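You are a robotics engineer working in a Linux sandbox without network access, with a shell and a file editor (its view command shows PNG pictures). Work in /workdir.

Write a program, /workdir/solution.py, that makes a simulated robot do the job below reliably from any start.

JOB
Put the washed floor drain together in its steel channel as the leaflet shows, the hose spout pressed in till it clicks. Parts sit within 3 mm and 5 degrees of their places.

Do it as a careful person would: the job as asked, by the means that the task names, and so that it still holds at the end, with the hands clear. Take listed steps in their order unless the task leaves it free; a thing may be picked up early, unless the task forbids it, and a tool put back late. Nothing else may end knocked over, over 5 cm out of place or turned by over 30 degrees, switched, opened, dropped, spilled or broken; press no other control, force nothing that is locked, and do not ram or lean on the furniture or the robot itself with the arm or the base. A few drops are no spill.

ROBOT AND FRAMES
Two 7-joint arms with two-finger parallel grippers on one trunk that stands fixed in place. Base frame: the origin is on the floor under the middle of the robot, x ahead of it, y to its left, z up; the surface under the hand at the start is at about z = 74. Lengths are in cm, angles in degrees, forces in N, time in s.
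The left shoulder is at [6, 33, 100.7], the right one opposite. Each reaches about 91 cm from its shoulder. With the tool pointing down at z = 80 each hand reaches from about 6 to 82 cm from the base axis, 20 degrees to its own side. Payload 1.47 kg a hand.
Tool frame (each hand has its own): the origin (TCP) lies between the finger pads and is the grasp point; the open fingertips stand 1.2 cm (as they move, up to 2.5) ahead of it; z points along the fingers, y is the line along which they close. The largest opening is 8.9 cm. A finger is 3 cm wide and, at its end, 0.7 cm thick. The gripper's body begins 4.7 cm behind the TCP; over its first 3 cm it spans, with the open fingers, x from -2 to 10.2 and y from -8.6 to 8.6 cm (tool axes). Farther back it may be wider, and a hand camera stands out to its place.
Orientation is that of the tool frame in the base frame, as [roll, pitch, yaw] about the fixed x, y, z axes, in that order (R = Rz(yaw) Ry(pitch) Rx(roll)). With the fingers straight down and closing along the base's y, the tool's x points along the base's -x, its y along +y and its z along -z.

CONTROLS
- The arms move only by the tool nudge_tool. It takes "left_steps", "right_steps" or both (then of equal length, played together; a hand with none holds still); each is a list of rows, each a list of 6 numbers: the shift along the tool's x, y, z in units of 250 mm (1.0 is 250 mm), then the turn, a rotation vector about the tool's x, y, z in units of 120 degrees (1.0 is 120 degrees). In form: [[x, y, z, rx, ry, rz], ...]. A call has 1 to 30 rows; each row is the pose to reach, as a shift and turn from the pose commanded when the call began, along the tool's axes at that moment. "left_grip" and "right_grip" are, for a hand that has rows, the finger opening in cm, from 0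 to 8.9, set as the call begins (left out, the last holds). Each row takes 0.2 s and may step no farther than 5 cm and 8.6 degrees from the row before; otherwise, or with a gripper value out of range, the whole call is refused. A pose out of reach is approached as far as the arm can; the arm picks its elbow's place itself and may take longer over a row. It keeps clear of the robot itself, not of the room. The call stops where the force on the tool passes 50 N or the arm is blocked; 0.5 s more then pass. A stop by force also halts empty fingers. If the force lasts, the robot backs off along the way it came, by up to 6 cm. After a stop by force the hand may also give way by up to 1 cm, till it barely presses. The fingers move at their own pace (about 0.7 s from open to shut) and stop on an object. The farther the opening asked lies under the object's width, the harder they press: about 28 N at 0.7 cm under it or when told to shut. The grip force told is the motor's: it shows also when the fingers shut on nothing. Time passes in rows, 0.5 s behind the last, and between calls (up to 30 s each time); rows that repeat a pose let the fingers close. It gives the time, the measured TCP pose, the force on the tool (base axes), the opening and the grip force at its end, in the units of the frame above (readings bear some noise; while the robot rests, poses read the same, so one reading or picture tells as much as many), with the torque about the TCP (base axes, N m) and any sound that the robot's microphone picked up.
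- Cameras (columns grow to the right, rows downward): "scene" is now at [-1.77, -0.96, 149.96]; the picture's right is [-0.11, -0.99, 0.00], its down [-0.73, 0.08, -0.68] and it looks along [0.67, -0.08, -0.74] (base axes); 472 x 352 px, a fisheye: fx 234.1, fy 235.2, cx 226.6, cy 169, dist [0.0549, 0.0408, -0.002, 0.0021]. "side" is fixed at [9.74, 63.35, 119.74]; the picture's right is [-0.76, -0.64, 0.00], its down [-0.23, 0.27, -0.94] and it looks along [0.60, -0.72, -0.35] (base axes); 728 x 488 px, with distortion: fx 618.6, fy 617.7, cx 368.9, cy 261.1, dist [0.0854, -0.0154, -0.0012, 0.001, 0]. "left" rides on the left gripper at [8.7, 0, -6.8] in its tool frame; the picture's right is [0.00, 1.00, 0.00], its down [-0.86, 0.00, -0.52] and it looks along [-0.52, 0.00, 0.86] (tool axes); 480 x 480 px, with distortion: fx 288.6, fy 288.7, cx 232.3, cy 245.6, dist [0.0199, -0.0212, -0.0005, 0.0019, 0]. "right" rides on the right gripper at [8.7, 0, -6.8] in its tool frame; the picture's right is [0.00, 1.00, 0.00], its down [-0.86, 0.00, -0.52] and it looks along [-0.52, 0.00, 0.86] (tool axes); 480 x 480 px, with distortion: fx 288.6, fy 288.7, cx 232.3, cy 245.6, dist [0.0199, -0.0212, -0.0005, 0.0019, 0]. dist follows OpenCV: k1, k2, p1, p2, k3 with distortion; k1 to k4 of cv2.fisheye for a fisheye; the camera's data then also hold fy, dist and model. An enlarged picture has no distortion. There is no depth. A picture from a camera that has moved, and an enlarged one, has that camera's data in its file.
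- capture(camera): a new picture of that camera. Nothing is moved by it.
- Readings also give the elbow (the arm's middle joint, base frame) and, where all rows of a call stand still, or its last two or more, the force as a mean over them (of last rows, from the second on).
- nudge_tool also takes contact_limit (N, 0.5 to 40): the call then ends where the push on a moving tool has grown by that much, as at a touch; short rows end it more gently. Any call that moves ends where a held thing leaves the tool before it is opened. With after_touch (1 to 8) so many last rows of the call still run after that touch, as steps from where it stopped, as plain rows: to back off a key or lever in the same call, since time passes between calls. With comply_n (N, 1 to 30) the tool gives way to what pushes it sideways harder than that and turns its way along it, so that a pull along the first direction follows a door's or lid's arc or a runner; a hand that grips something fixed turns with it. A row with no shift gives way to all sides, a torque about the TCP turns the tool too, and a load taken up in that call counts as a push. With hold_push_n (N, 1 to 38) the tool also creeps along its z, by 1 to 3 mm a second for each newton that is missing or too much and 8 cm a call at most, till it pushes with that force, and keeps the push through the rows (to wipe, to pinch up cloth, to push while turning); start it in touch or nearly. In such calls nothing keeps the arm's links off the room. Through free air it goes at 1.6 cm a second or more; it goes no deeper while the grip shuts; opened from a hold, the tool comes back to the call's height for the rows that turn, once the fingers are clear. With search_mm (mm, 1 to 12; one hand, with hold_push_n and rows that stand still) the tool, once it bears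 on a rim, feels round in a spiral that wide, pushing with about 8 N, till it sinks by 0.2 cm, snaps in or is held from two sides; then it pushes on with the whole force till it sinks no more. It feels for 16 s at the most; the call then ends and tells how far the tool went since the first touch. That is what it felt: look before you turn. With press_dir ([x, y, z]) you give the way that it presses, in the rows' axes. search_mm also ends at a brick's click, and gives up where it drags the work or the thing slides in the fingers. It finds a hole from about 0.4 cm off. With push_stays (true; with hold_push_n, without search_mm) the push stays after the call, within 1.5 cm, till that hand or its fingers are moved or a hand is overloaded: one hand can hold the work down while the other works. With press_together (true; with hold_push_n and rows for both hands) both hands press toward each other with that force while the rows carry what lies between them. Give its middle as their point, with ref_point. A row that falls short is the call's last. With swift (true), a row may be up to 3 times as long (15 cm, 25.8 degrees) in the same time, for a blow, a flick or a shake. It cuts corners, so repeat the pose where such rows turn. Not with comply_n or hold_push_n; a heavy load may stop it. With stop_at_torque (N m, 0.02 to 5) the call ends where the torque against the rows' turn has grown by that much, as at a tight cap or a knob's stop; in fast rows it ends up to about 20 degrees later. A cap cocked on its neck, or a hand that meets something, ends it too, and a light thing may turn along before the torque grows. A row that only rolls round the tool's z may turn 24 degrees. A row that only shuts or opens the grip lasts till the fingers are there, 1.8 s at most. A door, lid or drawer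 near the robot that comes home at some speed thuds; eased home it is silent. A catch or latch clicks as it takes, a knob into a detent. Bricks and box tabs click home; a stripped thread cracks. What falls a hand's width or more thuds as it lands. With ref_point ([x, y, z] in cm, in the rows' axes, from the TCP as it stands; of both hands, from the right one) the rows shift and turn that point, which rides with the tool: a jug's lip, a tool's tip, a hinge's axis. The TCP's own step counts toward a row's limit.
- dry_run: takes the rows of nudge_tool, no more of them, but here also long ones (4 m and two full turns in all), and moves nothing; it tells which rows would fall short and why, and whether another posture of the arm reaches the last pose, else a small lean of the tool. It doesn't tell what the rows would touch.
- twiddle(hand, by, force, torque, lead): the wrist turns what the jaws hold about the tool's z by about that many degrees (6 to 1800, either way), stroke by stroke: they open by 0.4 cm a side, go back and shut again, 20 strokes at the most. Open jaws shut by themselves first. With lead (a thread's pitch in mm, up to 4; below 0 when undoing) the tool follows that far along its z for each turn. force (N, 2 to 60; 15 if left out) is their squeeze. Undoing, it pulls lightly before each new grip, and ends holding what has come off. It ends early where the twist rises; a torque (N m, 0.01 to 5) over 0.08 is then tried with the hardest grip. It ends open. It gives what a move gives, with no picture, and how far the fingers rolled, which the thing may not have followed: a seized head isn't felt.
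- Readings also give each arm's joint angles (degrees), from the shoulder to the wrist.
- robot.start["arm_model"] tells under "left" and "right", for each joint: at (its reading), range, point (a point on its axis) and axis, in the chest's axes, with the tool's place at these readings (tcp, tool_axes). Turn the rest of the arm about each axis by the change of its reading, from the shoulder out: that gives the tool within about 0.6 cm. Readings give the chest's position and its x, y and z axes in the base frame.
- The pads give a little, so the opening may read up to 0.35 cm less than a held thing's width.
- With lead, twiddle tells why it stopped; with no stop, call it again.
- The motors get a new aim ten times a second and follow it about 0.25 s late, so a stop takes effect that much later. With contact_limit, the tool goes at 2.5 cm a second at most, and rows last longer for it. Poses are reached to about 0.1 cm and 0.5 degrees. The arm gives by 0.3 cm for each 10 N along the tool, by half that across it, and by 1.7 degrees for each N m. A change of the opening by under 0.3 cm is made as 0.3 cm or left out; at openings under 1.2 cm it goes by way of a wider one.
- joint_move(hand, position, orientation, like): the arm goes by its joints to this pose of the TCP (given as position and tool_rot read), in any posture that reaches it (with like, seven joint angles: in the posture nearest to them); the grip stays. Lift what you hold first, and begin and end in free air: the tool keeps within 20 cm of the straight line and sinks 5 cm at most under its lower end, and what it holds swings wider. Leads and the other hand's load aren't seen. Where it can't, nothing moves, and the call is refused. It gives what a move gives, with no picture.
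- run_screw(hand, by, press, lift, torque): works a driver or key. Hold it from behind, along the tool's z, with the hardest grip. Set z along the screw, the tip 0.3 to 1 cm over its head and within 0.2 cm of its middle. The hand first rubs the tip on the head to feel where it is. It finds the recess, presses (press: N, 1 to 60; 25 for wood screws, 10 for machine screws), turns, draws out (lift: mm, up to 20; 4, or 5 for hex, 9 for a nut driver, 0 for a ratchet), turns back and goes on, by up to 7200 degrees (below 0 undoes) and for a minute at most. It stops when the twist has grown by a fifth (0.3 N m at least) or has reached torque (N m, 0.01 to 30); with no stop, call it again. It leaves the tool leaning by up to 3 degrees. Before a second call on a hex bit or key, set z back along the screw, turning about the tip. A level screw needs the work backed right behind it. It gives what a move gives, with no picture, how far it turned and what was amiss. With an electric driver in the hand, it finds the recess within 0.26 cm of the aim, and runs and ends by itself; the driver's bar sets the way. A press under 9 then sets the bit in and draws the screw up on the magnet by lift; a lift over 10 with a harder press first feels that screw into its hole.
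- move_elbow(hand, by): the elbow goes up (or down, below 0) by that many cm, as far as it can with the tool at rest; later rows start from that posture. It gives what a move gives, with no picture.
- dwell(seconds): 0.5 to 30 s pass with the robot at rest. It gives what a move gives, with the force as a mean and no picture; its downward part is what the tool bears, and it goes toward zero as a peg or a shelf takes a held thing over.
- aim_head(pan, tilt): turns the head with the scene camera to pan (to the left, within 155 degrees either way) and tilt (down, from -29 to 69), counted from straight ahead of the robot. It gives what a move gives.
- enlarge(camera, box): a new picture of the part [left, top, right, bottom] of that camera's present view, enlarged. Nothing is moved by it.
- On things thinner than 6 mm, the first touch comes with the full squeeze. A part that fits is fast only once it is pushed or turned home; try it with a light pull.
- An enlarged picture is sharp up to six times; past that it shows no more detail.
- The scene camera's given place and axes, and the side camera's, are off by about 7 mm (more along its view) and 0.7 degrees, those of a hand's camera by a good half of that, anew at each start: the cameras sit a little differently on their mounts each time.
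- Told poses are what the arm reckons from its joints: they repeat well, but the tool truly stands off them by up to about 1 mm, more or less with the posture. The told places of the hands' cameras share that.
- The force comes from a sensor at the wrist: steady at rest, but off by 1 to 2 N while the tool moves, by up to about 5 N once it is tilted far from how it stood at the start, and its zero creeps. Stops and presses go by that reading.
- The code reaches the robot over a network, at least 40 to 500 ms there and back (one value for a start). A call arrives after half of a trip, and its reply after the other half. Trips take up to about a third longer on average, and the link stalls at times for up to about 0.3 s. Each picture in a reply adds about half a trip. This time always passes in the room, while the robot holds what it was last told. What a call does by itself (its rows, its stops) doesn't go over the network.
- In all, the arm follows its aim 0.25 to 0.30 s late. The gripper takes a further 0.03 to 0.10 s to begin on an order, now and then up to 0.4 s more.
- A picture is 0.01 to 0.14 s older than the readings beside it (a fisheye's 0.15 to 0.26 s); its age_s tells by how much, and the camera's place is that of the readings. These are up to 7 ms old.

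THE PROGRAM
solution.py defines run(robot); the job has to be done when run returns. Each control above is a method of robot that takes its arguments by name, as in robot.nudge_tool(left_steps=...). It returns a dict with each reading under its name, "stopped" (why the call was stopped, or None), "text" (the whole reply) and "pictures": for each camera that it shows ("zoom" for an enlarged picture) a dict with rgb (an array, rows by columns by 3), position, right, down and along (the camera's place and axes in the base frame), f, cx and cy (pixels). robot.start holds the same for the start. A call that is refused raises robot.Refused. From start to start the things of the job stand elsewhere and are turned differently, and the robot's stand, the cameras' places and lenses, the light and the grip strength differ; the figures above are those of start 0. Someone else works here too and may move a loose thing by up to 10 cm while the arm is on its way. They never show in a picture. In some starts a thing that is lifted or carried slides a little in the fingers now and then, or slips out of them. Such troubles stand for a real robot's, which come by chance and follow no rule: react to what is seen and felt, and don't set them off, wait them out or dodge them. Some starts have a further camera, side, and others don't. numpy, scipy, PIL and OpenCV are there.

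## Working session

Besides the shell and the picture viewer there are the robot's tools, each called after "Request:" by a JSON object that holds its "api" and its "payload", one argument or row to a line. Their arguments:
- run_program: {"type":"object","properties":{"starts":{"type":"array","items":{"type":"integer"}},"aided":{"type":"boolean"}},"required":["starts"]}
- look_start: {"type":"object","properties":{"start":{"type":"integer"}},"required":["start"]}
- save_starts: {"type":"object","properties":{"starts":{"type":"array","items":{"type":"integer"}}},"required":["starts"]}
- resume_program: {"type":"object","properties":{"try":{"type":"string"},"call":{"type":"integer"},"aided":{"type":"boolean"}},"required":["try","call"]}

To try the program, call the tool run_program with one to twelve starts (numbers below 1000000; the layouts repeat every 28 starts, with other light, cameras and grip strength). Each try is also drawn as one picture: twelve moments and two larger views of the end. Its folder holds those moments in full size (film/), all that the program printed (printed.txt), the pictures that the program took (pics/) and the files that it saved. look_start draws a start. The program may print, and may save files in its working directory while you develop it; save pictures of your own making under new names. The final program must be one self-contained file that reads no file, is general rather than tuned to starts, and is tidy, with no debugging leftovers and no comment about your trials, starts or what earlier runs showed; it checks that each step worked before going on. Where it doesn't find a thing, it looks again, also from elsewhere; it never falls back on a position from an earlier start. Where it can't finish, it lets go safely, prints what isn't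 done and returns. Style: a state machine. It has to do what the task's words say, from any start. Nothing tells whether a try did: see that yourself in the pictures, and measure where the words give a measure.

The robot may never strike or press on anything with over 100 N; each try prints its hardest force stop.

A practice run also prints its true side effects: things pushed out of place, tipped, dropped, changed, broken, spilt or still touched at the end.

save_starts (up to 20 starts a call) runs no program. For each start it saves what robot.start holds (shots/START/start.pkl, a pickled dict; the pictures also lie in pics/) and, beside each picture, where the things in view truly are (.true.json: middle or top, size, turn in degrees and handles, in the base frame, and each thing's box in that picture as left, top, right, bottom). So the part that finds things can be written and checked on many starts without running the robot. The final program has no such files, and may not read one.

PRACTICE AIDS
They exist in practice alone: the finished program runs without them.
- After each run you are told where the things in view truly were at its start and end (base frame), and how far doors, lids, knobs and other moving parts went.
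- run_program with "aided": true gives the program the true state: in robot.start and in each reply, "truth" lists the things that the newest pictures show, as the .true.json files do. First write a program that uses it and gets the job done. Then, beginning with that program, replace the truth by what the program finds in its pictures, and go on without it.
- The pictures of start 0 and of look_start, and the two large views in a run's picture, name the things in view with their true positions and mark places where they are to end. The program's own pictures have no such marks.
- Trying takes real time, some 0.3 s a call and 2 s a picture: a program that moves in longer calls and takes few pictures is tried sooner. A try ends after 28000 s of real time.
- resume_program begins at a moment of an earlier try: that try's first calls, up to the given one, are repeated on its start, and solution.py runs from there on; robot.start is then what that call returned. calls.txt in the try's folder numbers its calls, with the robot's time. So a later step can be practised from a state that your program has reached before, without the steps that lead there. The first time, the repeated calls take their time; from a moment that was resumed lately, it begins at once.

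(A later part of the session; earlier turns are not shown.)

```bash
cd /workdir && cut -c1-260 runs/014_start6/log.txt | sed -n '/^TAKE_STOCK/,$p' | head -330
```

```text
TAKE_STOCK  real 251 call 147
NEXT_PART  real 279 call 147
FIND seal real 279 call 147
  c148 nudge l n14 t370 [50.59 30.14 91.95] F [ 0.1 -0.5  0.2] w 8.88 0.0 q [  6  -1  -2 126   0  55  48] 
    v41 J0.74 J0.79 0.68 0.22 0.26 0.20 0.13 0.18 J2.54 J1.62 J1.86 J2.06 J1.49 J1.77  | hannel e[ 0.05 -0.06  0.08] tilt 0/0 | seal e[ 0.18 -0.08  0.06] tilt 0/0
  c150 nudge l n15 t375 [50.45 23.23 91.94] F [-0.1 -0.2  0.1] w 8.88 0.1 q [ 10   0   3 125   0  55 -33] 
  c151 nudge l n1 t376 [50.44 23.25 91.94] F [ 0.  -0.1  0.1] w 8.88 0.1 q [ 10   0   3 125   0  55 -33] 
    v42 0.60 0.15 0.28 0.18 0.11 0.19 J2.52 J1.03 J1.83 J2.00 J1.00 J1.78 J2.52  | hannel e[ 0.05 -0.06  0.08] tilt 0/0 | seal e[ 0.11 -0.12  0.05] tilt 0/0
PLAN seal real 299 call 152
  -> PICK left cost 0.51 grip [ 0.   -2.18  3.  ] lean 0 w 1.4
PICK seal real 301 call 152
  c153 nudge l n15 t383 [48.77 25.31 89.92] F [ 0.4 -0.3  0.4] w 3.17 0.2 q [  8  -2   2 131   0  51  58] 
  c154 nudge l n3 t384 [48.61 25.46 89.7 ] F [ 0.3 -0.1  0.1] w 3.17 0.0 q [  8  -2   2 131   0  50  67] 
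    v43 0.70  | hannel e[ 0.05 -0.06  0.08] tilt 0/0 | seal e[ 0.11 -0.14  0.05] tilt 0/0
  c156 nudge l n20 L6 t389 [48.62 25.54 79.95] F [ 0.3 -0.3  0. ] w 3.17 0.1 q [  8  10   2 136  -1  34  68] 
    v44 0.65  | hannel e[ 0.05 -0.06  0.08] tilt 0/0 | seal e[ 0.1  -0.14  0.04] tilt 0/0
  c158 nudge l n10 L6 t391 [48.68 25.47 76.99] F [ 0.1 -0.4 -0.1] w 3.17 0.0 q [  8  14   2 137  -1  29  68] 
    v45 0.59  | hannel e[ 0.05 -0.06  0.08] tilt 0/0 | seal e[ 0.12 -0.09  0.04] tilt 0/0
  c160 nudge l n2 t393 [48.67 25.59 76.98] F [ 0.2 -0.2  0.2] w 3.17 0.1 q [  8  14   2 137  -1  29  68] 
  c161 nudge l n4 t394 [48.67 25.58 77.01] F [-0.1 -0.4  2.7] w 1.35 27.0 q [  8  14   2 136  -1  30  68] 
  c162 nudge l n8 t397 [48.61 25.59 89.64] F [ 0.1 -0.2 -0.1] w 1.35 26.9 q [  8  -2   2 131   0  50  67] 
INSPECT seal real 315 call 162
  -> SEAT left cost 0.55 grip [ 1.81 -1.06  3.04] lean 1 w 1.4
    v46 0.63 0.45 0.62 0.30 0.32 0.24  | hannel e[ 0.05 -0.06  0.08] tilt 0/0 | seal e[ 0.01 -0.19  0.04] tilt 1/1
SEAT seal real 316 call 163
  c164 nudge l n9 t400 [50.86 10.43 89.7 ] F [ 0.1 -0.2 -0.1] w 1.35 27.1 q [ 17  11  10 115  -3  55  82] 
    v47 0.56 0.62 0.48 0.62 0.32 0.28 0.21  | hannel e[ 0.01 -0.06  0.06] tilt 0/0 | seal e[ 0.03 -0.14  0.02] tilt 0/0
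    v48   | hannel e[ 0.01 -0.06  0.06] tilt 0/0 | seal e[ 0.03 -0.14  0.02] tilt 0/0
  c167 nudge l n18 L5 t404 [50.84 10.39 82.9 ] F [ 0.1 -0.3 -0.2] w 1.35 26.5 q [ 18  18   9 119  -5  45  83] 
    v49 0.65 0.65 0.31 0.33 0.32 0.24  | hannel e[ 0.01 -0.06  0.06] tilt 0/0 | seal e[ 0.04 -0.09  0.03] tilt 0/0
  c169 nudge l n9 L4.5 t408 [50.87 10.41 81.99] F [ 0.1 -0.3  0.5] w 1.35 27.1 q [ 18  18   9 119  -5  43  83] row 9 (left hand): TOUCH; the commanded pose now lies on the row's line, as far along as t
  c170 nudge l n4 t409 [50.86 10.49 82.01] F [ 0.1 -0.2  0.2] w 2.15 0.1 q [ 18  18   9 119  -5  43  83] 
  c171 nudge l n3 t410 [50.84 10.48 84.98] F [ 0.1 -0.3  0.1] w 2.15 0.0 q [ 18  15  10 118  -4  48  82] 
    v50 0.67 0.18  | hannel e[ 0.01 -0.06  0.06] tilt 0/0 | seal e[ 0.07 -0.07  0.02] tilt 0/0
  c173 nudge l n5 t412 [50.81 10.46 91.08] F [ 0.  -0.3  0.1] w 2.15 0.1 q [ 18  10  10 114  -3  57  81] 
CHECK seal real 332 call 173
  c174 nudge l n3 t414 [50.8  13.2  92.37] F [ 0.3 -0.4  0.2] w 2.15 0.0 q [ 15   6   9 117  -1  57  70] 
    v51   | hannel e[ 0.01 -0.06  0.06] tilt 0/0 | seal e[ 0.07 -0.07  0.02] tilt 0/0
  c176 nudge l n15 t418 [50.78 10.08 92.46] F [0.2 0.1 0.2] w 2.15 0.1 q [ 12   9  16 114  -3  58 -16] 
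  c177 nudge l n1 t418 [50.78 10.09 92.41] F [0.  0.1 0.2] w 2.15 0.1 q [ 12   9  16 114  -3  58 -16] 
    v52 0.59 0.20 0.62 0.62  | hannel e[ 0.01 -0.08  0.08] tilt 0/0 | seal e[ 0.09 -0.05  0.02] tilt 0/0
PRESS seal real 337 call 178
  c179 nudge l n3 t420 [49.07 11.64 89.86] F [ 0.2 -0.3  0.2] w 4.36 0.1 q [ 11   7  16 121  -2  52 -21] 
    v53 0.53  | hannel e[ 0.04 -0.09  0.08] tilt 0/0 | seal e[ 0.09 -0.05  0.02] tilt 0/0
  c181 nudge l n14 L5 t424 [49.1  11.6  84.38] F [ 0.1 -0.2  0. ] w 4.36 0.1 q [ 11  12  15 124  -4  44 -20] 
  c182 nudge l n18 L12 t428 [49.26 11.6  82.33] F [-2.6  1.2 10.7] w 4.46 2.2 q [ 12  15  15 125  -6  41 -20] 
  c183 nudge l n5 t430 [49.2  11.61 89.3 ] F [ 0.2 -0.2 -0.2] w 4.36 0.1 q [ 11   8  16 121  -2  52 -22] 
CHECK seal real 346 call 183
  c184 nudge l n2 t431 [50.67 10.04 91.13] F [ 0.  -0.2 -0.2] w 4.36 0.0 q [ 12  10  16 115  -4  55 -15] 
    v54   | hannel e[ 0.04 -0.09  0.08] tilt 0/0 | seal e[ 0.04 -0.09 -0.06] tilt 0/2
  c186 nudge l n15 t435 [50.76 13.18 91.14] F [ 0.2 -0.3  0.1] w 4.36 0.2 q [ 16   7   8 118  -1  55  69] 
    v55 0.62 0.65 0.64 0.18  | hannel e[ 0.02 -0.08  0.13] tilt 0/0 | seal e[ 0.06 -0.09  0.11] tilt 2/2
NEXT_PART seal real 350 call 187
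FIND odour trap real 350 call 187
  c188 nudge l n10 t438 [67.55 34.75 90.15] F [0.5 0.6 0. ] w 4.36 0.0 q [ 19  25 -11 105 -55  48 108] 
    v56 0.60 0.11 0.14 J2.69 J1.31 J1.47  | hannel e[ 0.02 -0.08  0.13] tilt 0/0 | r trap e[ 0.09 -0.03 -0.01] tilt 0/0
  c190 nudge l n15 t443 [73.34 49.19 89.86] F [ 0.2 -0.2  0. ] w 4.36 0.0 q [-11  52  -4  50   4  77 120] 
    v57 0.57 0.07 0.14 J2.70 J0.98 J1.42 J2.70  | hannel e[ 0.02 -0.08  0.13] tilt 0/0 | r trap e[ 0.06 -0.08 -0.01] tilt 0/0
PLAN odour trap real 356 call 191
  -> PICK left cost 0.68 grip [-0.24  0.    6.63] lean 8 w 5.4
PICK odour trap real 358 call 191
  c192 nudge l n15 t449 [74.43 47.89 92.48] F [ 1.  -0.8  0.3] w 7.16 0.1 q [-19  46  12  59 -10  70  35] 
  c193 nudge l n6 t450 [74.62 47.53 93.38] F [ 0.2 -0.4  0.1] w 7.16 0.0 q [-21  45  16  60 -13  68   9] 
    v58 0.68  | hannel e[ 0.02 -0.08  0.13] tilt 0/0 | r trap e[ 0.02 -0.08 -0.01] tilt 0/0
  c195 nudge l n20 L6 t455 [74.58 47.44 83.55] F [ 0.4 -0.2  0.5] w 7.16 0.2 q [-21  49  15  70 -14  55  10] 
    v59 0.69  | hannel e[ 0.02 -0.08  0.13] tilt 0/0 | r trap e[ 0.01 -0.08 -0.01] tilt 0/0
  c197 nudge l n10 L6 t458 [74.53 47.44 80.58] F [ 0.4 -0.3  0.3] w 7.16 0.1 q [-21  51  14  72 -15  51  11] 
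    v60 0.65  | hannel e[ 0.02 -0.08  0.13] tilt 0/0 | r trap e[ 0.03 -0.07 -0.01] tilt 0/0
  c199 nudge l n2 t459 [74.67 47.5  80.65] F [ 0.2 -0.3  0.3] w 7.16 0.0 q [-21  52  14  70 -14  52  11] 
  c200 nudge l n4 t461 [74.69 47.5  80.67] F [ 0.5 -0.1  0.6] w 5.41 25.7 q [-21  52  14  70 -14  52  11] 
  c201 nudge l n8 t464 [74.62 47.49 93.35] F [ 0.3 -0.1  0. ] w 5.41 26.4 q [-20  45  15  60 -12  68   9] 
INSPECT odour trap real 371 call 201
  -> SEAT left cost 0.62 grip [-0.15  0.05  6.67] lean 8 w 5.4
    v61 0.65 0.29 0.22 0.20 0.63 0.27  | hannel e[ 0.02 -0.08  0.13] tilt 0/0 | r trap e[ 0.06 -0.09  0.08] tilt 0/0
SEAT odour trap real 372 call 202
  c203 nudge l n15 t468 [62.72 20.27 94.61] F [ 0.2 -0.2 -0.2] w 5.41 26.1 q [  0  20  18  97 -15  61  53] 
  c204 nudge l n9 t470 [49.01 11.65 93.34] F [ 0.2 -0.1 -0.2] w 5.41 25.6 q [  7   2  22 121 -10  55  76] 
    v62 0.57 0.61 0.24 0.21 0.21 0.42 0.25  | hannel e[ 0.04 -0.06  0.08] tilt 0/0 | r trap e[ 0.08 -0.06  0.05] tilt 0/0
    v63   | hannel e[ 0.04 -0.06  0.08] tilt 0/0 | r trap e[ 0.08 -0.06  0.05] tilt 0/0
  c207 nudge l n15 L5 t474 [48.95 11.67 87.35] F [ 0.2 -0.2  0. ] w 5.41 26.3 q [  8   8  22 126 -14  45  79] 
    v64 0.66 0.30 0.21 0.23 0.66 0.33  | hannel e[ 0.04 -0.06  0.08] tilt 0/0 | r trap e[ 0.01 -0.09  0.08] tilt 0/0
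  c209 nudge l n2 t476 [49.06 11.67 87.38] F [ 0.4 -0.1  0.2] w 5.41 26.0 q [  8   8  22 125 -15  46  80] 
  c210 nudge l n30 L4.5 t482 [48.99 11.67 83.  ] F [ 0.6 -0.7 -0.1] w 5.41 25.9 q [  9  13  20 127 -19  40  84] 
  c211 nudge l n2 L4.5 t483 [49.02 11.66 82.68] F [ 0.1 -0.4  0.1] w 5.41 25.6 q [  9  13  20 127 -19  39  84] 
  c212 nudge l n4 t485 [49.03 11.66 82.67] F [ 0.2 -0.3  0.3] w 6.2 0.2 q [  9  13  20 127 -19  40  83] 
  c213 nudge l n3 t486 [48.96 11.7  85.71] F [ 0.2 -0.2  0.2] w 6.2 0.2 q [  8  10  21 126 -16  44  80] 
    v65 0.67 0.10  | hannel e[ 0.04 -0.06  0.08] tilt 0/0 | r trap e[ 0.07 -0.07  0.21] tilt 0/2
  c215 nudge l n5 t488 [48.95 11.68 93.68] F [ 0.5 -0.3  0.2] w 6.2 0.0 q [  8   2  22 120 -10  56  75] 
CHECK odour trap real 396 call 215
  c216 nudge l n3 t489 [50.82 13.24 91.74] F [ 0.3 -0.3  0.4] w 6.2 0.1 q [  5   7  19 117  -3  56  71] 
    v66   | hannel e[ 0.04 -0.06  0.08] tilt 0/0 | r trap e[ 0.07 -0.07  0.21] tilt 0/2
  c218 nudge l n15 t493 [50.23 10.14 91.72] F [ 0.3 -0.2  0.4] w 6.2 0.0 q [  2   9  26 115  -5  57 -16] 
  c219 nudge l n4 t494 [50.29  9.73 91.86] F [ 0.3 -0.1  0.2] w 6.2 0.0 q [  2  10  27 115  -5  57 -28] 
    v67 0.62 0.58 0.58 0.11  | hannel e[ 0.04 -0.06  0.13] tilt 0/0 | r trap e[ 0.   -0.03  0.07] tilt 2/2
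NEXT_PART odour trap real 400 call 220
FIND dip tube real 400 call 220
TAKE_STOCK dip tube real 400 call 220
  c221 nudge l n13 t498 [ 55.98  38.14 110.85] F [ 1.  -0.1  0.3] w 6.2 0.1 q [-19 -20   8 127  23  40 -34] 
    v68   | hannel e[ 0.04 -0.06  0.13] tilt 0/0 | seal e[ 0.04 -0.06 -0.02] tilt 0/2 | r trap e[ 0.   -0.03  0.07] tilt 2/2 | basket e[-0.07 -0.03  0.01] tilt 0/0 | r comb e[ 0.22 -0.04  0.08] tilt 0/0 | r comb e[ 0.25 -0.05  0.08] tilt 0/0 | grate e[ 0.07 -0
  c223 nudge l n11 t501 [ 30.03  50.   107.92] F [0.8 0.2 0.7] w 6.2 0.2 q [-34 -47  -6 140   5  75 -39] 
  c224 nudge r n11 t504 [ 55.99 -37.91 111.03] F [ 0.7 -0.4  0.4] w 8.88 0.0 q [-26 -20  15 127  26  41 -36] 
    v69 0.08 0.25 0.10 J0.88 J1.25 J1.63 J0.93 J0.87 J0.61 J0.70 J0.79 J0.51 J0.81 J0.60  | hannel e[ 0.04 -0.06  0.13] tilt 0/0 | seal e[ 0.04 -0.06 -0.02] tilt 0/2 | r trap e[ 0.   -0.03  0.07] tilt 2/2 | p tube e[ 0.05 -0.08  0.06] tilt 0/0 | basket e[-0.05
FIND dip tube real 432 call 225
  c226 nudge r n11 t531 [ 29.98 -50.09 107.97] F [ 0.4 -0.2  0.4] w 8.88 0.1 q [-41 -47  -2 140   9  75 -43] 
  c227 nudge l n11 t534 [49.92 42.13 89.88] F [ 0.4 -0.1  0.4] w 6.2 0.1 q [-26   1  14 128   0  51 -12] 
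    v70 0.60 0.15 0.17 J2.52 J1.34 J1.21  | hannel e[ 0.04 -0.06  0.13] tilt 0/0 | p tube e[ 0.05 -0.08  0.06] tilt 0/0
  c229 nudge l n15 t538 [47.48 44.14 89.9 ] F [ 0.4 -0.4  0.1] w 6.2 0.1 q [-27  -3  12 132   1  50  78] 
  c230 nudge l n3 t539 [47.3  44.38 89.9 ] F [ 0.8 -0.2  0.1] w 6.2 0.1 q [-27  -3  12 132   1  51  89] 
    v71 0.58 0.12 0.09 J2.56 J0.80 J0.68 J2.56  | hannel e[ 0.04 -0.06  0.13] tilt 0/0 | p tube e[ 0.07 -0.14  0.02] tilt 0/0
PLAN dip tube real 451 call 231
  -> PICK left cost 0.59 grip [0.   0.   5.98] lean 0 w 5.2
PICK dip tube real 453 call 231
  c232 nudge l n15 t546 [47.7  42.44 92.3 ] F [ 0.3 -0.1  0.1] w 7.0 0.0 q [-22  -5   9 130   1  55  -1] 
  c233 nudge l n3 t547 [47.76 42.19 92.68] F [ 0.3 -0.1  0. ] w 7.0 0.1 q [-21  -5   8 130   1  56 -13] 
    v72 0.61  | hannel e[ 0.04 -0.06  0.13] tilt 0/0 | p tube e[ 0.03 -0.14  0.02] tilt 0/0
  c235 nudge l n20 L6 t552 [47.68 42.19 82.87] F [ 0.3 -0.1  0.4] w 7.0 0.0 q [-20   5   8 137  -1  39 -12] 
    v73 0.63  | hannel e[ 0.04 -0.06  0.13] tilt 0/0 | p tube e[ 0.03 -0.15  0.02] tilt 0/0
  c237 nudge l n10 L6 t554 [47.8  42.12 79.97] F [ 0.2 -0.3  0.3] w 7.0 0.1 q [-20   9   8 137  -2  34 -11] 
    v74 0.63  | hannel e[ 0.04 -0.06  0.13] tilt 0/0 | p tube e[ 0.01 -0.14  0.02] tilt 0/0
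  c239 nudge l n2 t556 [47.67 42.2  79.94] F [ 0.4 -0.5  0.3] w 7.0 0.1 q [-20   9   8 138  -2  34 -11] 
  c240 nudge l n4 t557 [47.68 42.2  79.95] F [ 0.7 -0.4  0.7] w 5.15 24.1 q [-20   9   8 138  -2  34 -11] 
  c241 nudge l n8 t560 [47.68 42.22 92.68] F [ 0.4 -0.2  0. ] w 5.15 23.7 q [-20  -5   7 130   1  56 -13] 
INSPECT dip tube real 465 call 241
  -> SEAT left cost 0.44 grip [-0.06  0.09  6.02] lean 0 w 5.2
    v75 0.60 0.21 0.17 0.60 0.43 0.59  | hannel e[ 0.04 -0.06  0.13] tilt 0/0 | p tube e[ 0.06 -0.1   0.03] tilt 0/0
SEAT dip tube real 466 call 242
  c243 nudge l n15 t564 [49.35 12.71 92.73] F [0.3 0.  0.1] w 5.15 23.6 q [  0   5  25 119  -2  57  22] 
  c244 nudge l n2 t565 [49.04 11.81 92.74] F [ 0.3 -0.1  0.1] w 5.15 23.5 q [  1   5  26 118  -3  58  24] 
    v76 0.60 0.65 0.24 0.22 0.37 0.64 0.21  | hannel e[ 0.02 -0.08  0.09] tilt 0/0 | p tube e[-0.03 -0.09 -0.02] tilt 0/0
    v77   | hannel e[ 0.02 -0.08  0.09] tilt 0/0 | p tube e[-0.03 -0.09 -0.02] tilt 0/0
  c247 nudge l n13 L5 t569 [49.08 11.71 87.54] F [ 0.2 -0.1  0.3] w 5.15 23.5 q [ -5  10  32 123  -7  49  27] 
    v78 0.67 0.29 0.18 0.16 0.66 0.34  | hannel e[ 0.02 -0.08  0.09] tilt 0/0 | p tube e[-0.01 -0.1  -0.01] tilt 0/0
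  c249 nudge l n2 t570 [49.08 11.71 87.54] F [ 0.3 -0.2  0.2] w 5.15 24.0 q [ -5  10  32 122  -7  50  27] 
  c250 nudge l n29 L4.5 t577 [49.05 11.74 83.37] F [ 0.8 -0.4  0. ] w 5.15 23.8 q [ -3  15  30 124 -11  44  30] 
  c251 nudge l n4 t578 [49.05 11.74 83.37] F [ 0.3 -0.2  0.3] w 6.04 0.0 q [ -3  15  30 124 -11  44  30] 
  c252 nudge l n3 t579 [48.99 11.78 86.3 ] F [ 0.1 -0.1  0.1] w 6.04 0.0 q [ -4  12  31 123  -8  48  27] 
    v79 0.63 0.09  | hannel e[ 0.02 -0.08  0.09] tilt 0/0 | p tube e[ 0.02 -0.15  0.32] tilt 0/2
  c254 nudge l n5 t581 [49.   11.81 93.08] F [ 0.4 -0.1  0.2] w 6.04 0.0 q [ -5   5  32 118  -3  58  24] 
CHECK dip tube real 487 call 254
  c255 nudge l n2 t582 [51.38 11.65 93.15] F [ 0.4 -0.2  0.1] w 6.04 0.1 q [ -4   9  31 113  -5  59  29] 
    v80   | hannel e[ 0.02 -0.08  0.09] tilt 0/0 | p tube e[ 0.02 -0.15  0.32] tilt 0/2
  c257 nudge l n15 t586 [48.66  9.67 93.18] F [ 0.3 -0.3  0.4] w 6.04 0.0 q [ -8   7  38 116  -5  59 -65] 
  c258 nudge l n3 t588 [48.48  9.62 93.28] F [0.4 0.  0.1] w 6.04 0.1 q [ -9   6  38 117  -4  58 -73] 
  c259 joint l n0 t589 [48.5   9.57 93.25] F [ 0.1 -0.2 -0.1] w 6.04 0.0 q [ 28   5   1 117   0  58 -76] 
  c260 dwell l n0 t590 [48.49  9.58 93.22] F [ 0.2 -0.1  0. ] w 6.04 0.0 q [ 28   5   1 117   0  58 -76] 
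    v81 0.61 0.54 0.55 0.10  | hannel e[ 0.02 -0.08  0.12] tilt 0/0 | p tube e[-0.   -0.12  0.07] tilt 2/2
NEXT_PART dip tube real 494 call 261
FIND hair basket real 494 call 261
  c262 nudge l n9 t593 [70.61 14.04 91.56] F [0.3 0.1 0.2] w 6.04 0.0 q [  14   45    4   60   -3   75 -132] 
    v82 0.59 0.23 0.21 0.35 J2.50 J1.32 J2.09 J2.12  | hannel e[ 0.02 -0.08  0.12] tilt 0/0 | basket e[-0.05  0.    0.01] tilt 0/0
  c264 nudge l n15 t598 [70.02 34.45 93.52] F [ 1.1 -0.5 -0.1] w 6.04 0.1 q [ -19   35    4   82   46   70 -110] 
  c265 nudge l n1 t599 [70.01 34.46 93.59] F [ 1.1 -0.4 -0.1] w 6.04 0.0 q [ -19   35    4   82   46   70 -109] 
    v83 0.56 0.15 0.20 0.39 J2.49 J0.94 J2.08 J2.18 J2.49  | hannel e[ 0.02 -0.08  0.12] tilt 0/0 | basket e[-0.03 -0.08  0.  ] tilt 0/0
PLAN hair basket real 501 call 266
  -> PICK left cost 0.68 grip [-0.24  0.    3.08] lean 8 w 5.4
PICK hair basket real 502 call 266
  c267 nudge l n13 t604 [74.65 16.42 89.63] F [ 0.2 -0.1  0.1] w 7.16 0.0 q [ 23  48 -17  63  14  64 -12] 
    v84 0.56  | hannel e[ 0.02 -0.08  0.12] tilt 0/0 | basket e[-0.   -0.13  0.  ] tilt 0/0
  c269 nudge l n20 L6 t608 [74.69 16.36 80.12] F [ 0.4 -0.2  0.5] w 7.16 0.1 q [ 23  53 -15  68  16  52 -13] 
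    v85 0.56  | hannel e[ 0.02 -0.08  0.12] tilt 0/0 | basket e[ 0.03 -0.12 -0.  ] tilt 0/0
  c271 nudge l n11 L6 t612 [74.71 16.43 77.01] F [ 0.4 -0.3  0.3] w 7.16 0.1 q [ 23  56 -16  68  18  49 -15] 
< truncated lines 162-179 >
...1 0.56 0.11  | hannel e[ 0.   -0.03  0.09] tilt 0/0 | basket e[-0.04 -0.07 -0.07] tilt 0/2
  c287 nudge l n3 t633 [48.88 11.87 90.01] F [ 0.7 -0.4  0. ] w 6.2 0.1 q [ 40   1 -14 130   1  41   2] 
CHECK hair basket real 536 call 287
  c288 nudge l n10 t636 [49.47  9.25 94.16] F [ 0.4 -0.4  0.2] w 6.2 0.1 q [ 38   6 -10 114   1  60 -47] 
    v92   | hannel e[ 0.   -0.03  0.09] tilt 0/0 | basket e[-0.04 -0.07 -0.07] tilt 0/2
  c290 nudge l n15 t640 [46.73 10.84 94.01] F [ 0.6 -0.4 -0.1] w 6.2 0.1 q [  34    0   -6  121    0   58 -137] 
  c291 nudge l n1 t641 [46.77 10.85 94.14] F [ 0.5 -0.2  0. ] w 6.2 0.0 q [  34    0   -6  121    0   59 -137] 
    v93 0.56 0.57 0.57 0.58  | hannel e[ 0.03 -0.02  0.09] tilt 0/0 | basket e[-0.   -0.04 -0.03] tilt 1/2
NEXT_PART hair basket real 542 call 292
FIND hair comb real 542 call 292
  c293 nudge l n15 t645 [67.35 17.99 93.77] F [ 0.9 -0.2  0.1] w 6.2 0.0 q [  13   26  -14   96   58   61 -108] 
  c294 nudge l n2 t646 [68.02 18.46 93.82] F [ 0.9 -0.6  0.2] w 6.2 0.1 q [  13   27  -14   95   60   61 -107] 
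    v94 0.58 0.36 0.44 J2.42 J1.72 J2.33  | hannel e[ 0.03 -0.02  0.09] tilt 0/0 | r comb e[0.28 0.02 0.08] tilt 0/0
  c296 nudge l n15 t652 [58.    2.17 90.68] F [0.7 0.3 0. ] w 6.2 0.0 q [ 64  36 -39  86  10  66  17] 
  c297 nudge l n12 t654 [56.73 -8.96 93.81] F [1.2 0.7 0.3] w 6.2 0.2 q [ 93  50 -59  86  -4  52  82] 
  c298 joint l n0 t656 [56.75 -9.   93.81] F [ 0.9  0.8 -0.1] w 6.2 0.0 q [ 53  35   0  83 -50  66 106] 
  c299 dwell l n0 t658 [56.78 -9.01 93.84] F [ 1.2  0.7 -0.2] w 6.2 0.0 q [ 53  35   0  83 -50  66 106] 
    v95 0.55 0.26 0.32 J2.34 J1.64 J1.90 J2.34  | hannel e[ 0.03 -0.02  0.09] tilt 0/0 | r comb e[ 0.06 -0.1   0.04] tilt 0/0
PLAN hair comb real 554 call 300
  -> PICK left cost 1.74 grip [-0.    0.56  3.09] lean 22 w 1.4
PICK hair comb real 555 call 300
  c301 nudge l n15 t663 [71.94  0.54 89.59] F [ 1.  -0.1  0.1] w 3.2 0.1 q [ 16  56  12  49   8  67 111] 
  c302 nudge l n2 t664 [72.8   0.94 89.71] F [ 0.4 -0.6  0.1] w 3.2 0.2 q [ 14  57  13  48  10  67 112] 
    v96 0.62  | hannel e[ 0.03 -0.02  0.09] tilt 0/0 | r comb e[ 0.08 -0.12  0.03] tilt 0/0
  c304 nudge l n20 L6 t669 [72.83  0.95 80.07] F [ 0.5 -0.4  0.6] w 3.2 0.0 q [ 14  62  12  53  11  56 108] 
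    v97 0.56  | hannel e[ 0.03 -0.02  0.09] tilt 0/0 | r comb e[ 0.07 -0.13  0.03] tilt 0/0
  c306 nudge l n11 L6 t672 [72.85  0.96 77.03] F [ 0.4 -0.7  0.4] w 3.2 0.1 q [ 14  65  12  54  11  53 107] 
    v98 0.57  | hannel e[ 0.03 -0.02  0.09] tilt 0/0 | r comb e[ 0.08 -0.16  0.03] tilt 0/0
  c308 nudge l n4 t674 [72.84  0.95 77.02] F [ 0.6 -0.5  0.6] w 1.39 24.9 q [ 14  65  12  54  11  53 107] 
  c309 nudge l n8 t676 [72.85  1.   89.79] F [ 0.5 -0.4  0. ] w 1.39 25.3 q [ 15  57  11  47  11  67 111] 
INSPECT hair comb real 568 call 309
  -> SEAT left cost 0.33 grip [-0.07  0.64  3.09] lean 21 w 1.4
    v99 0.54 0.31 0.35 0.54 0.50 0.47  | hannel e[ 0.03 -0.02  0.09] tilt 0/0 | r comb e[ 0.08 -0.27 -0.  ] tilt 1/0
SEAT hair comb real 569 call 310
  c311 nudge l n10 t679 [57.89 11.59 89.77] F [ 0.5 -0.8 -0.1] w 1.39 24.8 q [  0  19  17 108  19  51  90] 
    v100 0.57 0.52 0.32 0.32 0.54 0.33 0.49  | hannel e[ 0.02 -0.02  0.06] tilt 0/0 | r comb e[ 0.07 -0.24 -0.05] tilt 1/1
    v101   | hannel e[ 0.02 -0.02  0.06] tilt 0/0 | r comb e[ 0.07 -0.24 -0.05] tilt 1/1
  c314 nudge l n4 L5 t681 [57.89 11.58 88.31] F [ 0.6 -0.6  0.1] w 1.39 25.0 q [  0  21  18 108  20  49  88] 
    v102 0.55 0.37 0.28 0.31 0.40 0.49  | hannel e[ 0.02 -0.02  0.06] tilt 0/0 | r comb e[-0.01 -0.22 -0.02] tilt 0/0
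  c316 nudge l n2 t682 [57.87 11.57 88.31] F [ 0.4 -0.3  0.2] w 1.39 25.2 q [  0  20  18 109  20  48  88] 
  c317 nudge l n27 L4.5 t688 [57.86 11.48 84.53] F [ 0.2 -3.7  1.5] w 1.39 25.5 q [  0  24  18 111  21  44  86] 
  c318 nudge l n4 t690 [57.83 11.57 84.42] F [ 0.3 -0.4  0.2] w 2.24 0.2 q [  0  24  18 111  21  43  86] 
  c319 nudge l n3 t691 [57.81 11.66 87.48] F [ 0.4 -0.3  0.2] w 2.24 0.1 q [  0  21  17 110  21  47  87] 
    v103 0.64 0.29  | hannel e[ 0.02 -0.02  0.06] tilt 0/0 | r comb e[-0.02 -0.31  0.  ] tilt 0/0
  c321 nudge l n3 t693 [57.86 11.65 89.72] F [ 0.6 -0.2  0.5] w 2.24 0.1 q [  0  19  17 108  21  50  88] 
CHECK hair comb real 593 call 321
  c322 nudge l n13 t696 [59.78 11.21 94.57] F [ 0.2 -0.1  0. ] w 2.24 0.0 q [ 5 24 20 91 -9 67 43] 
    v104   | hannel e[ 0.02 -0.02  0.06] tilt 0/0 | r comb e[-0.02 -0.31  0.  ] tilt 0/0
  c324 nudge l n15 t700 [57.02 12.03 94.36] F [ 0.3 -0.1  0.5] w 2.24 0.0 q [ 14  17  10  99  -4  64 134] 
  c325 nudge l n6 t702 [56.14 12.22 94.54] F [0.2 0.1 0.3] w 2.24 0.1 q [ 16  15   7 102  -2  63 159] 
    v105 0.57 0.46 0.46 0.15  | hannel e[ 0.03 -0.06  0.08] tilt 0/0 | r comb e[-0.01 -0.13  0.08] tilt 1/0
NEXT_PART hair comb real 600 call 326
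FIND hair comb real 600 call 326
  c327 nudge l n15 t706 [ 40.71  45.25 106.94] F [ 0.4 -0.6  0.4] w 2.24 0.1 q [ -1 -30 -17 129  -4  72  26] 
  c328 nudge l n8 t708 [ 30.01  49.96 107.91] F [ 0.9 -0.2  0.4] w 2.24 0.1 q [  0 -55 -26 140 -17  78 -16] 
  c329 joint l n0 t710 [ 30.04  50.05 107.91] F [ 0.6 -0.3  0.4] w 2.24 0.1 q [-41 -46  -1 140   9  76 -44] 
  c330 dwell l n0 t711 [ 30.02  50.04 107.95] F [ 0.6 -0.3  0.4] w 2.24 0.0 q [-41 -46  -1 140   9  76 -44] 
  c331 nudge r n15 t715 [ 51.7  -15.34  96.88] F [-0.2  0.1  1.1] w 8.88 0.1 q [-13   3  34 114   0  61 -15] 
  c332 nudge r n6 t716 [49.12 -3.03 91.66] F [-0.3  0.4  0.7] w 8.88 0.1 q [ -3  17  42 109 -13  59  -1] 
  c333 joint r n0 t718 [49.18 -3.05 91.63] F [-0.3  0.5  0.6] w 8.88 0.0 q [ 34  13   0 109   0  58 -10] 
  c334 dwell r n0 t719 [49.17 -3.02 91.7 ] F [-0.2  0.2  0.5] w 8.88 0.1 q [ 34  13   0 109   0  58 -10] 
    v106 0.44 0.24 0.49 0.48 0.34 0.42 J2.20 J1.31 J2.33 J2.22 J1.71 J2.03  | hannel e[ 0.03 -0.06  0.08] tilt 0/0 | r comb e[0.25 0.04 0.08] tilt 0/0
  c336 nudge r n15 t724 [ 48.22 -10.01  91.59] F [-0.3  0.2  0.5] w 8.88 0.0 q [ 36   5  -8 119   1  55  79] 
  c337 nudge r n3 t726 [ 48.12 -10.52  91.72] F [-0.3  0.4  0.7] w 8.88 0.1 q [ 36   5  -8 120   1  55  87] 
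    v107 0.43 0.16 0.34 0.44 0.18 0.27 J2.18 J1.09 J1.77 J2.20 J1.39 J1.39 J2.20  | hannel e[ 0.03 -0.06  0.08] tilt 0/0 | r comb e[-0.15 -0.27  0.12] tilt 0/0
PLAN hair comb real 616 call 338
  -> PICK right cost 0.04 grip [-0.   0.   2.8] lean 0 w 1.4
PICK hair comb real 616 call 338
  c339 nudge r n15 t730 [45.47 -7.13 89.78] F [0.  0.4 0.8] w 3.2 0.0 q [ 34   5  -1 123   0  52  -2] 
  c340 nudge r n4 t732 [45.17 -6.73 89.52] F [-0.2  0.2  0.6] w 3.2 0.1 q [ 34   5   0 123   0  52 -16] 
    v108 0.61  | hannel e[ 0.03 -0.06  0.08] tilt 0/0 | r comb e[ 0.08 -0.07  0.12] tilt 0/0
  c342 nudge r n20 L6 t737 [45.4  -6.47 79.86] F [-0.4  0.3  1. ] w 3.2 0.1 q [ 37  16  -3 127   2  36 -16] 
    v109 0.61  | hannel e[ 0.03 -0.06  0.08] tilt 0/0 | r comb e[ 0.05 -0.06  0.12] tilt 0/0
  c344 nudge r n10 L6 t739 [45.34 -6.42 76.95] F [-0.8  0.   0.8] w 3.2 0.0 q [ 36  20  -2 128   2  32 -17] 
    v110 0.65  | hannel e[ 0.03 -0.06  0.08] tilt 0/0 | r comb e[ 0.03 -0.05  0.11] tilt 0/0
  c346 nudge r n2 t740 [45.36 -6.42 76.87] F [-0.7 -0.1  0.8] w 3.2 0.1 q [ 36  20  -2 128   2  32 -17] 
  c347 nudge r n4 t742 [45.37 -6.5  76.86] F [-0.3  0.4  0.9] w 1.39 25.5 q [ 36  20  -2 128   2  32 -17] 
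  c348 nudge r n8 t744 [45.35 -6.48 89.55] F [-0.5  0.2  0.2] w 1.39 25.6 q [ 36   6  -2 123   0  52 -16] 
INSPECT hair comb real 627 call 348
  -> SEAT right cost 0.35 grip [0.04 0.   2.88] lean 0 w 1.4
    v111 0.64 0.34 0.36 0.47 0.54 0.62  | hannel e[ 0.03 -0.06  0.08] tilt 0/0 | r comb e[-0.01 -0.11 -0.1 ] tilt 0/0
SEAT hair comb real 628 call 349
  c350 nudge r n11 t748 [40.32 12.48 89.58] F [-0.4  0.1  0.7] w 1.39 25.4 q [ 45  23   9  99  -4  58 -30] 
    v112 0.65 0.65 0.34 0.38 0.42 0.50 0.63  | hannel e[ 0.05 -0.06  0.11] tilt 0/0 | r comb e[ 0.02 -0.2  -0.06] tilt 0/0
    v113   | hannel e[ 0.05 -0.06  0.11] tilt 0/0 | r comb e[ 0.02 -0.2  -0.06] tilt 0/0
  c353 nudge r n4 L5 t749 [40.49 12.35 88.31] F [-0.7  0.2  0.5] w 1.39 26.1 q [ 44  24   9 101  -4  56 -30] 
    v114 0.66 0.41 0.32 0.42 0.42 0.60  | hannel e[ 0.05 -0.06  0.11] tilt 0/0 | r comb e[ 0.08 -0.14 -0.11] tilt 0/1
  c355 nudge r n2 t751 [40.29 12.47 88.29] F [-0.8  0.1  0.5] w 1.39 25.5 q [ 45  23   9 101  -4  56 -30] 
  c356 nudge r n27 L4.5 t754 [40.32 12.39 87.19] F [-0.7 -0.6  0.2] w 1.39 25.5 q [ 45  24   9 101  -4  54 -30] row 11 (right hand): TOUCH; the commanded pose now lies on the row's line, as far along as
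  c357 nudge r n2 t754 [40.32 12.38 88.34] F [-0.7  0.4  0.7] w 1.39 25.4 q [ 44  23  10 101  -4  56 -30] 
    v115 0.65 0.36 0.45 0.47 0.51 0.62  | hannel e[ 0.05 -0.06  0.11] tilt 0/0 | r comb e[ 0.01 -0.14 -0.08] tilt 0/1
  c359 nudge r n1 L5 t756 [40.41 12.55 88.4 ] F [-0.7  0.2  0.6] w 1.39 25.4 q [ 45  24  10  99  -4  57 -29] 
    v116 0.66 0.38 0.34 0.46 0.53 0.63  | hannel e[ 0.05 -0.06  0.11] tilt 0/0 | r comb e[ 0.01 -0.22 -0.06] tilt 1/0
  c361 nudge r n2 t757 [40.33 12.41 88.23] F [-0.5  0.1  0.7] w 1.39 25.5 q [ 44  23  10 101  -4  55 -30] 
  c362 nudge r n26 L4.5 t759 [40.34 12.4  87.18] F [-0.7 -0.2  0.6] w 1.39 25.7 q [ 44  24  10 102  -4  54 -30] row 10 (right hand): TOUCH; the commanded pose now lies on the row's line, as far along as
  c363 nudge r n2 t760 [40.37 12.41 88.4 ] F [-0.2  0.2  0.4] w 1.39 25.3 q [ 44  23  10 101  -4  56 -30] 
    v117 0.66 0.39 0.43 0.44 0.51 0.62  | hannel e[ 0.05 -0.06  0.11] tilt 0/0 | r comb e[-0.   -0.15 -0.12] tilt 0/1
  c365 nudge r n1 L5 t762 [40.23 12.47 88.27] F [-0.5  0.4  0.6] w 1.39 25.9 q [ 44  23  10 101  -4  56 -29] 
    v118 0.67 0.41 0.35 0.45 0.52 0.59  | hannel e[ 0.05 -0.06  0.11] tilt 0/0 | r comb e[ 0.05 -0.17 -0.14] tilt 0/1
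  c367 nudge r n27 L4.5 t764 [40.23 12.44 87.24] F [-0.7  0.4  0.7] w 1.39 25.5 q [ 44  24  10 102  -4  54 -29] row 10 (right hand): TOUCH; the commanded pose now lies on the row's line, as far along as
  c368 nudge r n2 t766 [40.21 12.52 88.28] F [-0.3  0.2  0.5] w 1.39 25.5 q [ 44  24  10 100  -4  56 -29] 
    v119 0.69 0.42 0.39 0.47 0.50 0.61  | hannel e[ 0.05 -0.06  0.11] tilt 0/0 | r comb e[ 0.01 -0.12 -0.14] tilt 0/0
  c370 nudge r n1 L5 t767 [40.55 12.4  88.31] F [-0.9  0.7  0.9] w 1.39 25.8 q [ 44  24  10 100  -4  56 -30] 
    v120 0.64 0.39 0.41 0.43 0.52 0.63  | hannel e[ 0.05 -0.06  0.11] tilt 0/0 | r comb e[ 0.07 -0.15 -0.11] tilt 0/0
  c372 nudge r n27 L4.5 t770 [40.52 12.4  87.23] F [-1.  -0.5  0.8] w 1.39 26.0 q [ 44  24  10 102  -4  54 -30] row 11 (right hand): TOUCH; the commanded pose now lies on the row's line, as far along as
  c373 nudge r n2 t771 [40.48 12.42 88.3 ] F [-0.6  0.1  0.7] w 1.39 26.1 q [ 44  23  10 101  -4  55 -30] 
    v121 0.66 0.38 0.39 0.45 0.50 0.52  | hannel e[ 0.05 -0.06  0.11] tilt 0/0 | r comb e[ 0.   -0.22 -0.1 ] tilt 0/1
  c375 nudge r n1 L5 t772 [40.39 12.37 88.3 ] F [-0.6  0.3  0.7] w 1.39 25.1 q [ 44  24  10 101  -4  56 -30] 
    v122 0.66 0.38 0.35 0.48 0.41 0.63  | hannel e[ 0.05 -0.06  0.11] tilt 0/0 | r comb e[ 0.01 -0.16 -0.12] tilt 0/1
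  c377 nudge r n2 t773 [40.31 12.25 88.29] F [-0.4  0.2  0.6] w 1.39 25.4 q [ 44  24  10 101  -4  56 -30] 
  c378 nudge r n27 L4.5 t779 [40.35 12.34 84.42] F [-0.7  0.   1. ] w 1.39 25.6 q [ 44  27  10 103  -5  51 -29] 
  c379 nudge r n4 t781 [40.37 12.32 84.39] F [-0.6  0.2  0.5] w 2.21 0.0 q [ 44  27  10 103  -5  51 -29] 
  c380 nudge r n3 t782 [40.43 12.38 87.35] F [-0.6  0.2  0.6] w 2.21 0.1 q [ 44  24  10 101  -5  55 -29] 
    v123 0.65 0.23  | hannel e[ 0.05 -0.06  0.11] tilt 0/0 | r comb e[ 0.06 -0.09  0.  ] tilt 0/0
  c382 nudge r n3 t783 [40.39 12.32 89.62] F [-0.6  0.2  0.8] w 2.21 0.2 q [ 44  23  10 100  -4  58 -29] 
CHECK hair comb real 672 call 382
  c383 nudge r n10 t786 [42.39 13.4  94.51] F [-0.6  0.3  0.5] w 2.21 0.1 q [50 24  3 88 -1 68 22] 
    v124   | hannel e[ 0.05 -0.06  0.11] tilt 0/0 | r comb e[ 0.06 -0.09  0.  ] tilt 0/0
  c385 nudge r n15 t790 [39.57 13.59 94.6 ] F [-0.6  0.1  0.7] w 2.21 0.0 q [ 40  22  18  93  -7  66 -63] 
  c386 nudge r n6 t792 [38.68 13.47 94.59] F [-0.8  0.2  0.1] w 2.21 0.1 q [ 38  21  20  94  -8  66 -90] 
    v125 0.60 0.50 0.50 0.14  | hannel e[ 0.04 -0.09  0.11] tilt 0/0 | r comb e[ 0.11 -0.03  0.08] tilt 1/0
NEXT_PART hair comb real 678 call 387
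FIND grate real 678 call 387
  c388 nudge r n15 t796 [ 67.99 -19.16  91.98] F [-0.6 -0.2  0.7] w 2.21 0.2 q [  -5   29    8   94   41   55 -100] 
  c389 nudge r n6 t798 [ 71.81 -32.    92.  ] F [-0.2 -0.3  0.6] w 2.21 0.0 q [ -16   31    7   94   52   52 -102] 
    v126 0.58 J2.00  | hannel e[ 0.04 -0.09  0.11] tilt 0/0 | grate e[ 0.18 -0.06  0.06] tilt 0/0
  c391 nudge r n15 t802 [ 66.99 -13.38  90.3 ] F [-0.3 -0.4  0.6] w 2.21 0.0 q [ 34  38 -18  77   0  66  23] 
  c392 nudge r n12 t805 [67.73 -2.41 92.06] F [0.5 0.2 1. ] w 2.21 0.1 q [ 64  49 -40  75 -18  58  91] 
  c393 joint r n0 t807 [67.86 -2.52 92.09] F [0.5 0.  1. ] w 2.21 0.1 q [ 39  43   0  72 -49  68 104] 
  c394 dwell r n0 t808 [67.85 -2.53 92.08] F [0.4 0.3 1. ] w 2.21 0.0 q [ 39  43  -1  72 -49  68 104] 
    v127 0.60 J2.04 J2.04  | hannel e[ 0.04 -0.09  0.11] tilt 0/0 | grate e[ 0.01 -0.05  0.12] tilt 0/0
PLAN grate real 687 call 395
  -> PICK right cost 0.77 grip [-0.42 -0.11  3.03] lean 15 w 4
PICK grate real 689 call 395
  c396 nudge r n15 t815 [ 77.09 -16.76  89.85] F [-0.2 -0.2  0.8] w 5.81 0.2 q [ -4  48  26  67 -20  54  -2] 
    v128 0.64  | hannel e[ 0.04 -0.09  0.11] tilt 0/0 | grate e[ 0.02 -0.06  0.12] tilt 0/0
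  c398 nudge r n20 L6 t819 [ 77.05 -16.7   80.06] F [-0.2 -0.1  0.8] w 5.81 0.0 q [ -4  56  26  70 -24  44   0] 
    v129 0.61  | hannel e[ 0.04 -0.09  0.11] tilt 0/0 | grate e[ 0.04 -0.03  0.12] tilt 0/0
  c400 nudge r n10 L6 t822 [ 77.13 -16.71  77.26] F [-0.1  0.1  0.9] w 5.81 0.0 q [ -4  58  25  70 -25  42   0] 
    v130 0.58  | hannel e[ 0.04 -0.09  0.11] tilt 0/0 | grate e[ 0.03 -0.05  0.12] tilt 0/0
  c402 nudge r n2 t823 [ 77.12 -16.74  77.14] F [-0.4 -0.3  0.8] w 5.81 0.1 q [ -4  59  25  70 -25  42   0] 
  c403 nudge r n4 t825 [ 77.11 -16.75  77.14] F [-0.5 -0.2  1. ] w 3.83 23.1 q [ -4  59  25  70 -25  42   0] 
  c404 nudge r n8 t827 [ 77.1  -16.7   89.78] F [-0.1 -0.1 -2.2] w 3.83 23.2 q [ -4  49  27  66 -21  55  -2] 
INSPECT grate real 702 call 404
  -> SEAT right cost 0.47 grip [-0.44 -0.07  3.03] lean 15 w 4
    v131 0.55 0.24 0.25 0.32 0.30 0.45  | hannel e[ 0.04 -0.09  0.11] tilt 0/0 | grate e[ 0.02 -0.08  0.15] tilt 0/0
SEAT grate real 703 call 405
  c406 nudge r n15 t832 [58.91  6.11 92.19] F [ 0.2 -0.4 -2.3] w 3.83 23.0 q [ 18  32  26  87 -27  54  37] 
  c407 nudge r n9 t834 [48.71 11.75 90.14] F [-0.1 -0.1 -2.1] w 3.83 23.1 q [ 26  26  26  99 -28  48  56] 
  c408 nudge l n14 t838 [44.93 28.43 99.44] F [ 0.9 -0.5  0.3] w 2.24 0.1 q [  -2  -18  -13  139   46   66 -112] 
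    v132 0.50  | hannel e[ 0.   -0.05  0.09] tilt 0/0 | grate e[ 0.06 -0.12  0.12] tilt 0/0
  c410 nudge l n14 t841 [ 30.    50.04 107.97] F [ 0.8 -0.2  0.3] w 2.24 0.1 q [-41 -47  -2 140   9  75 -44] 
```

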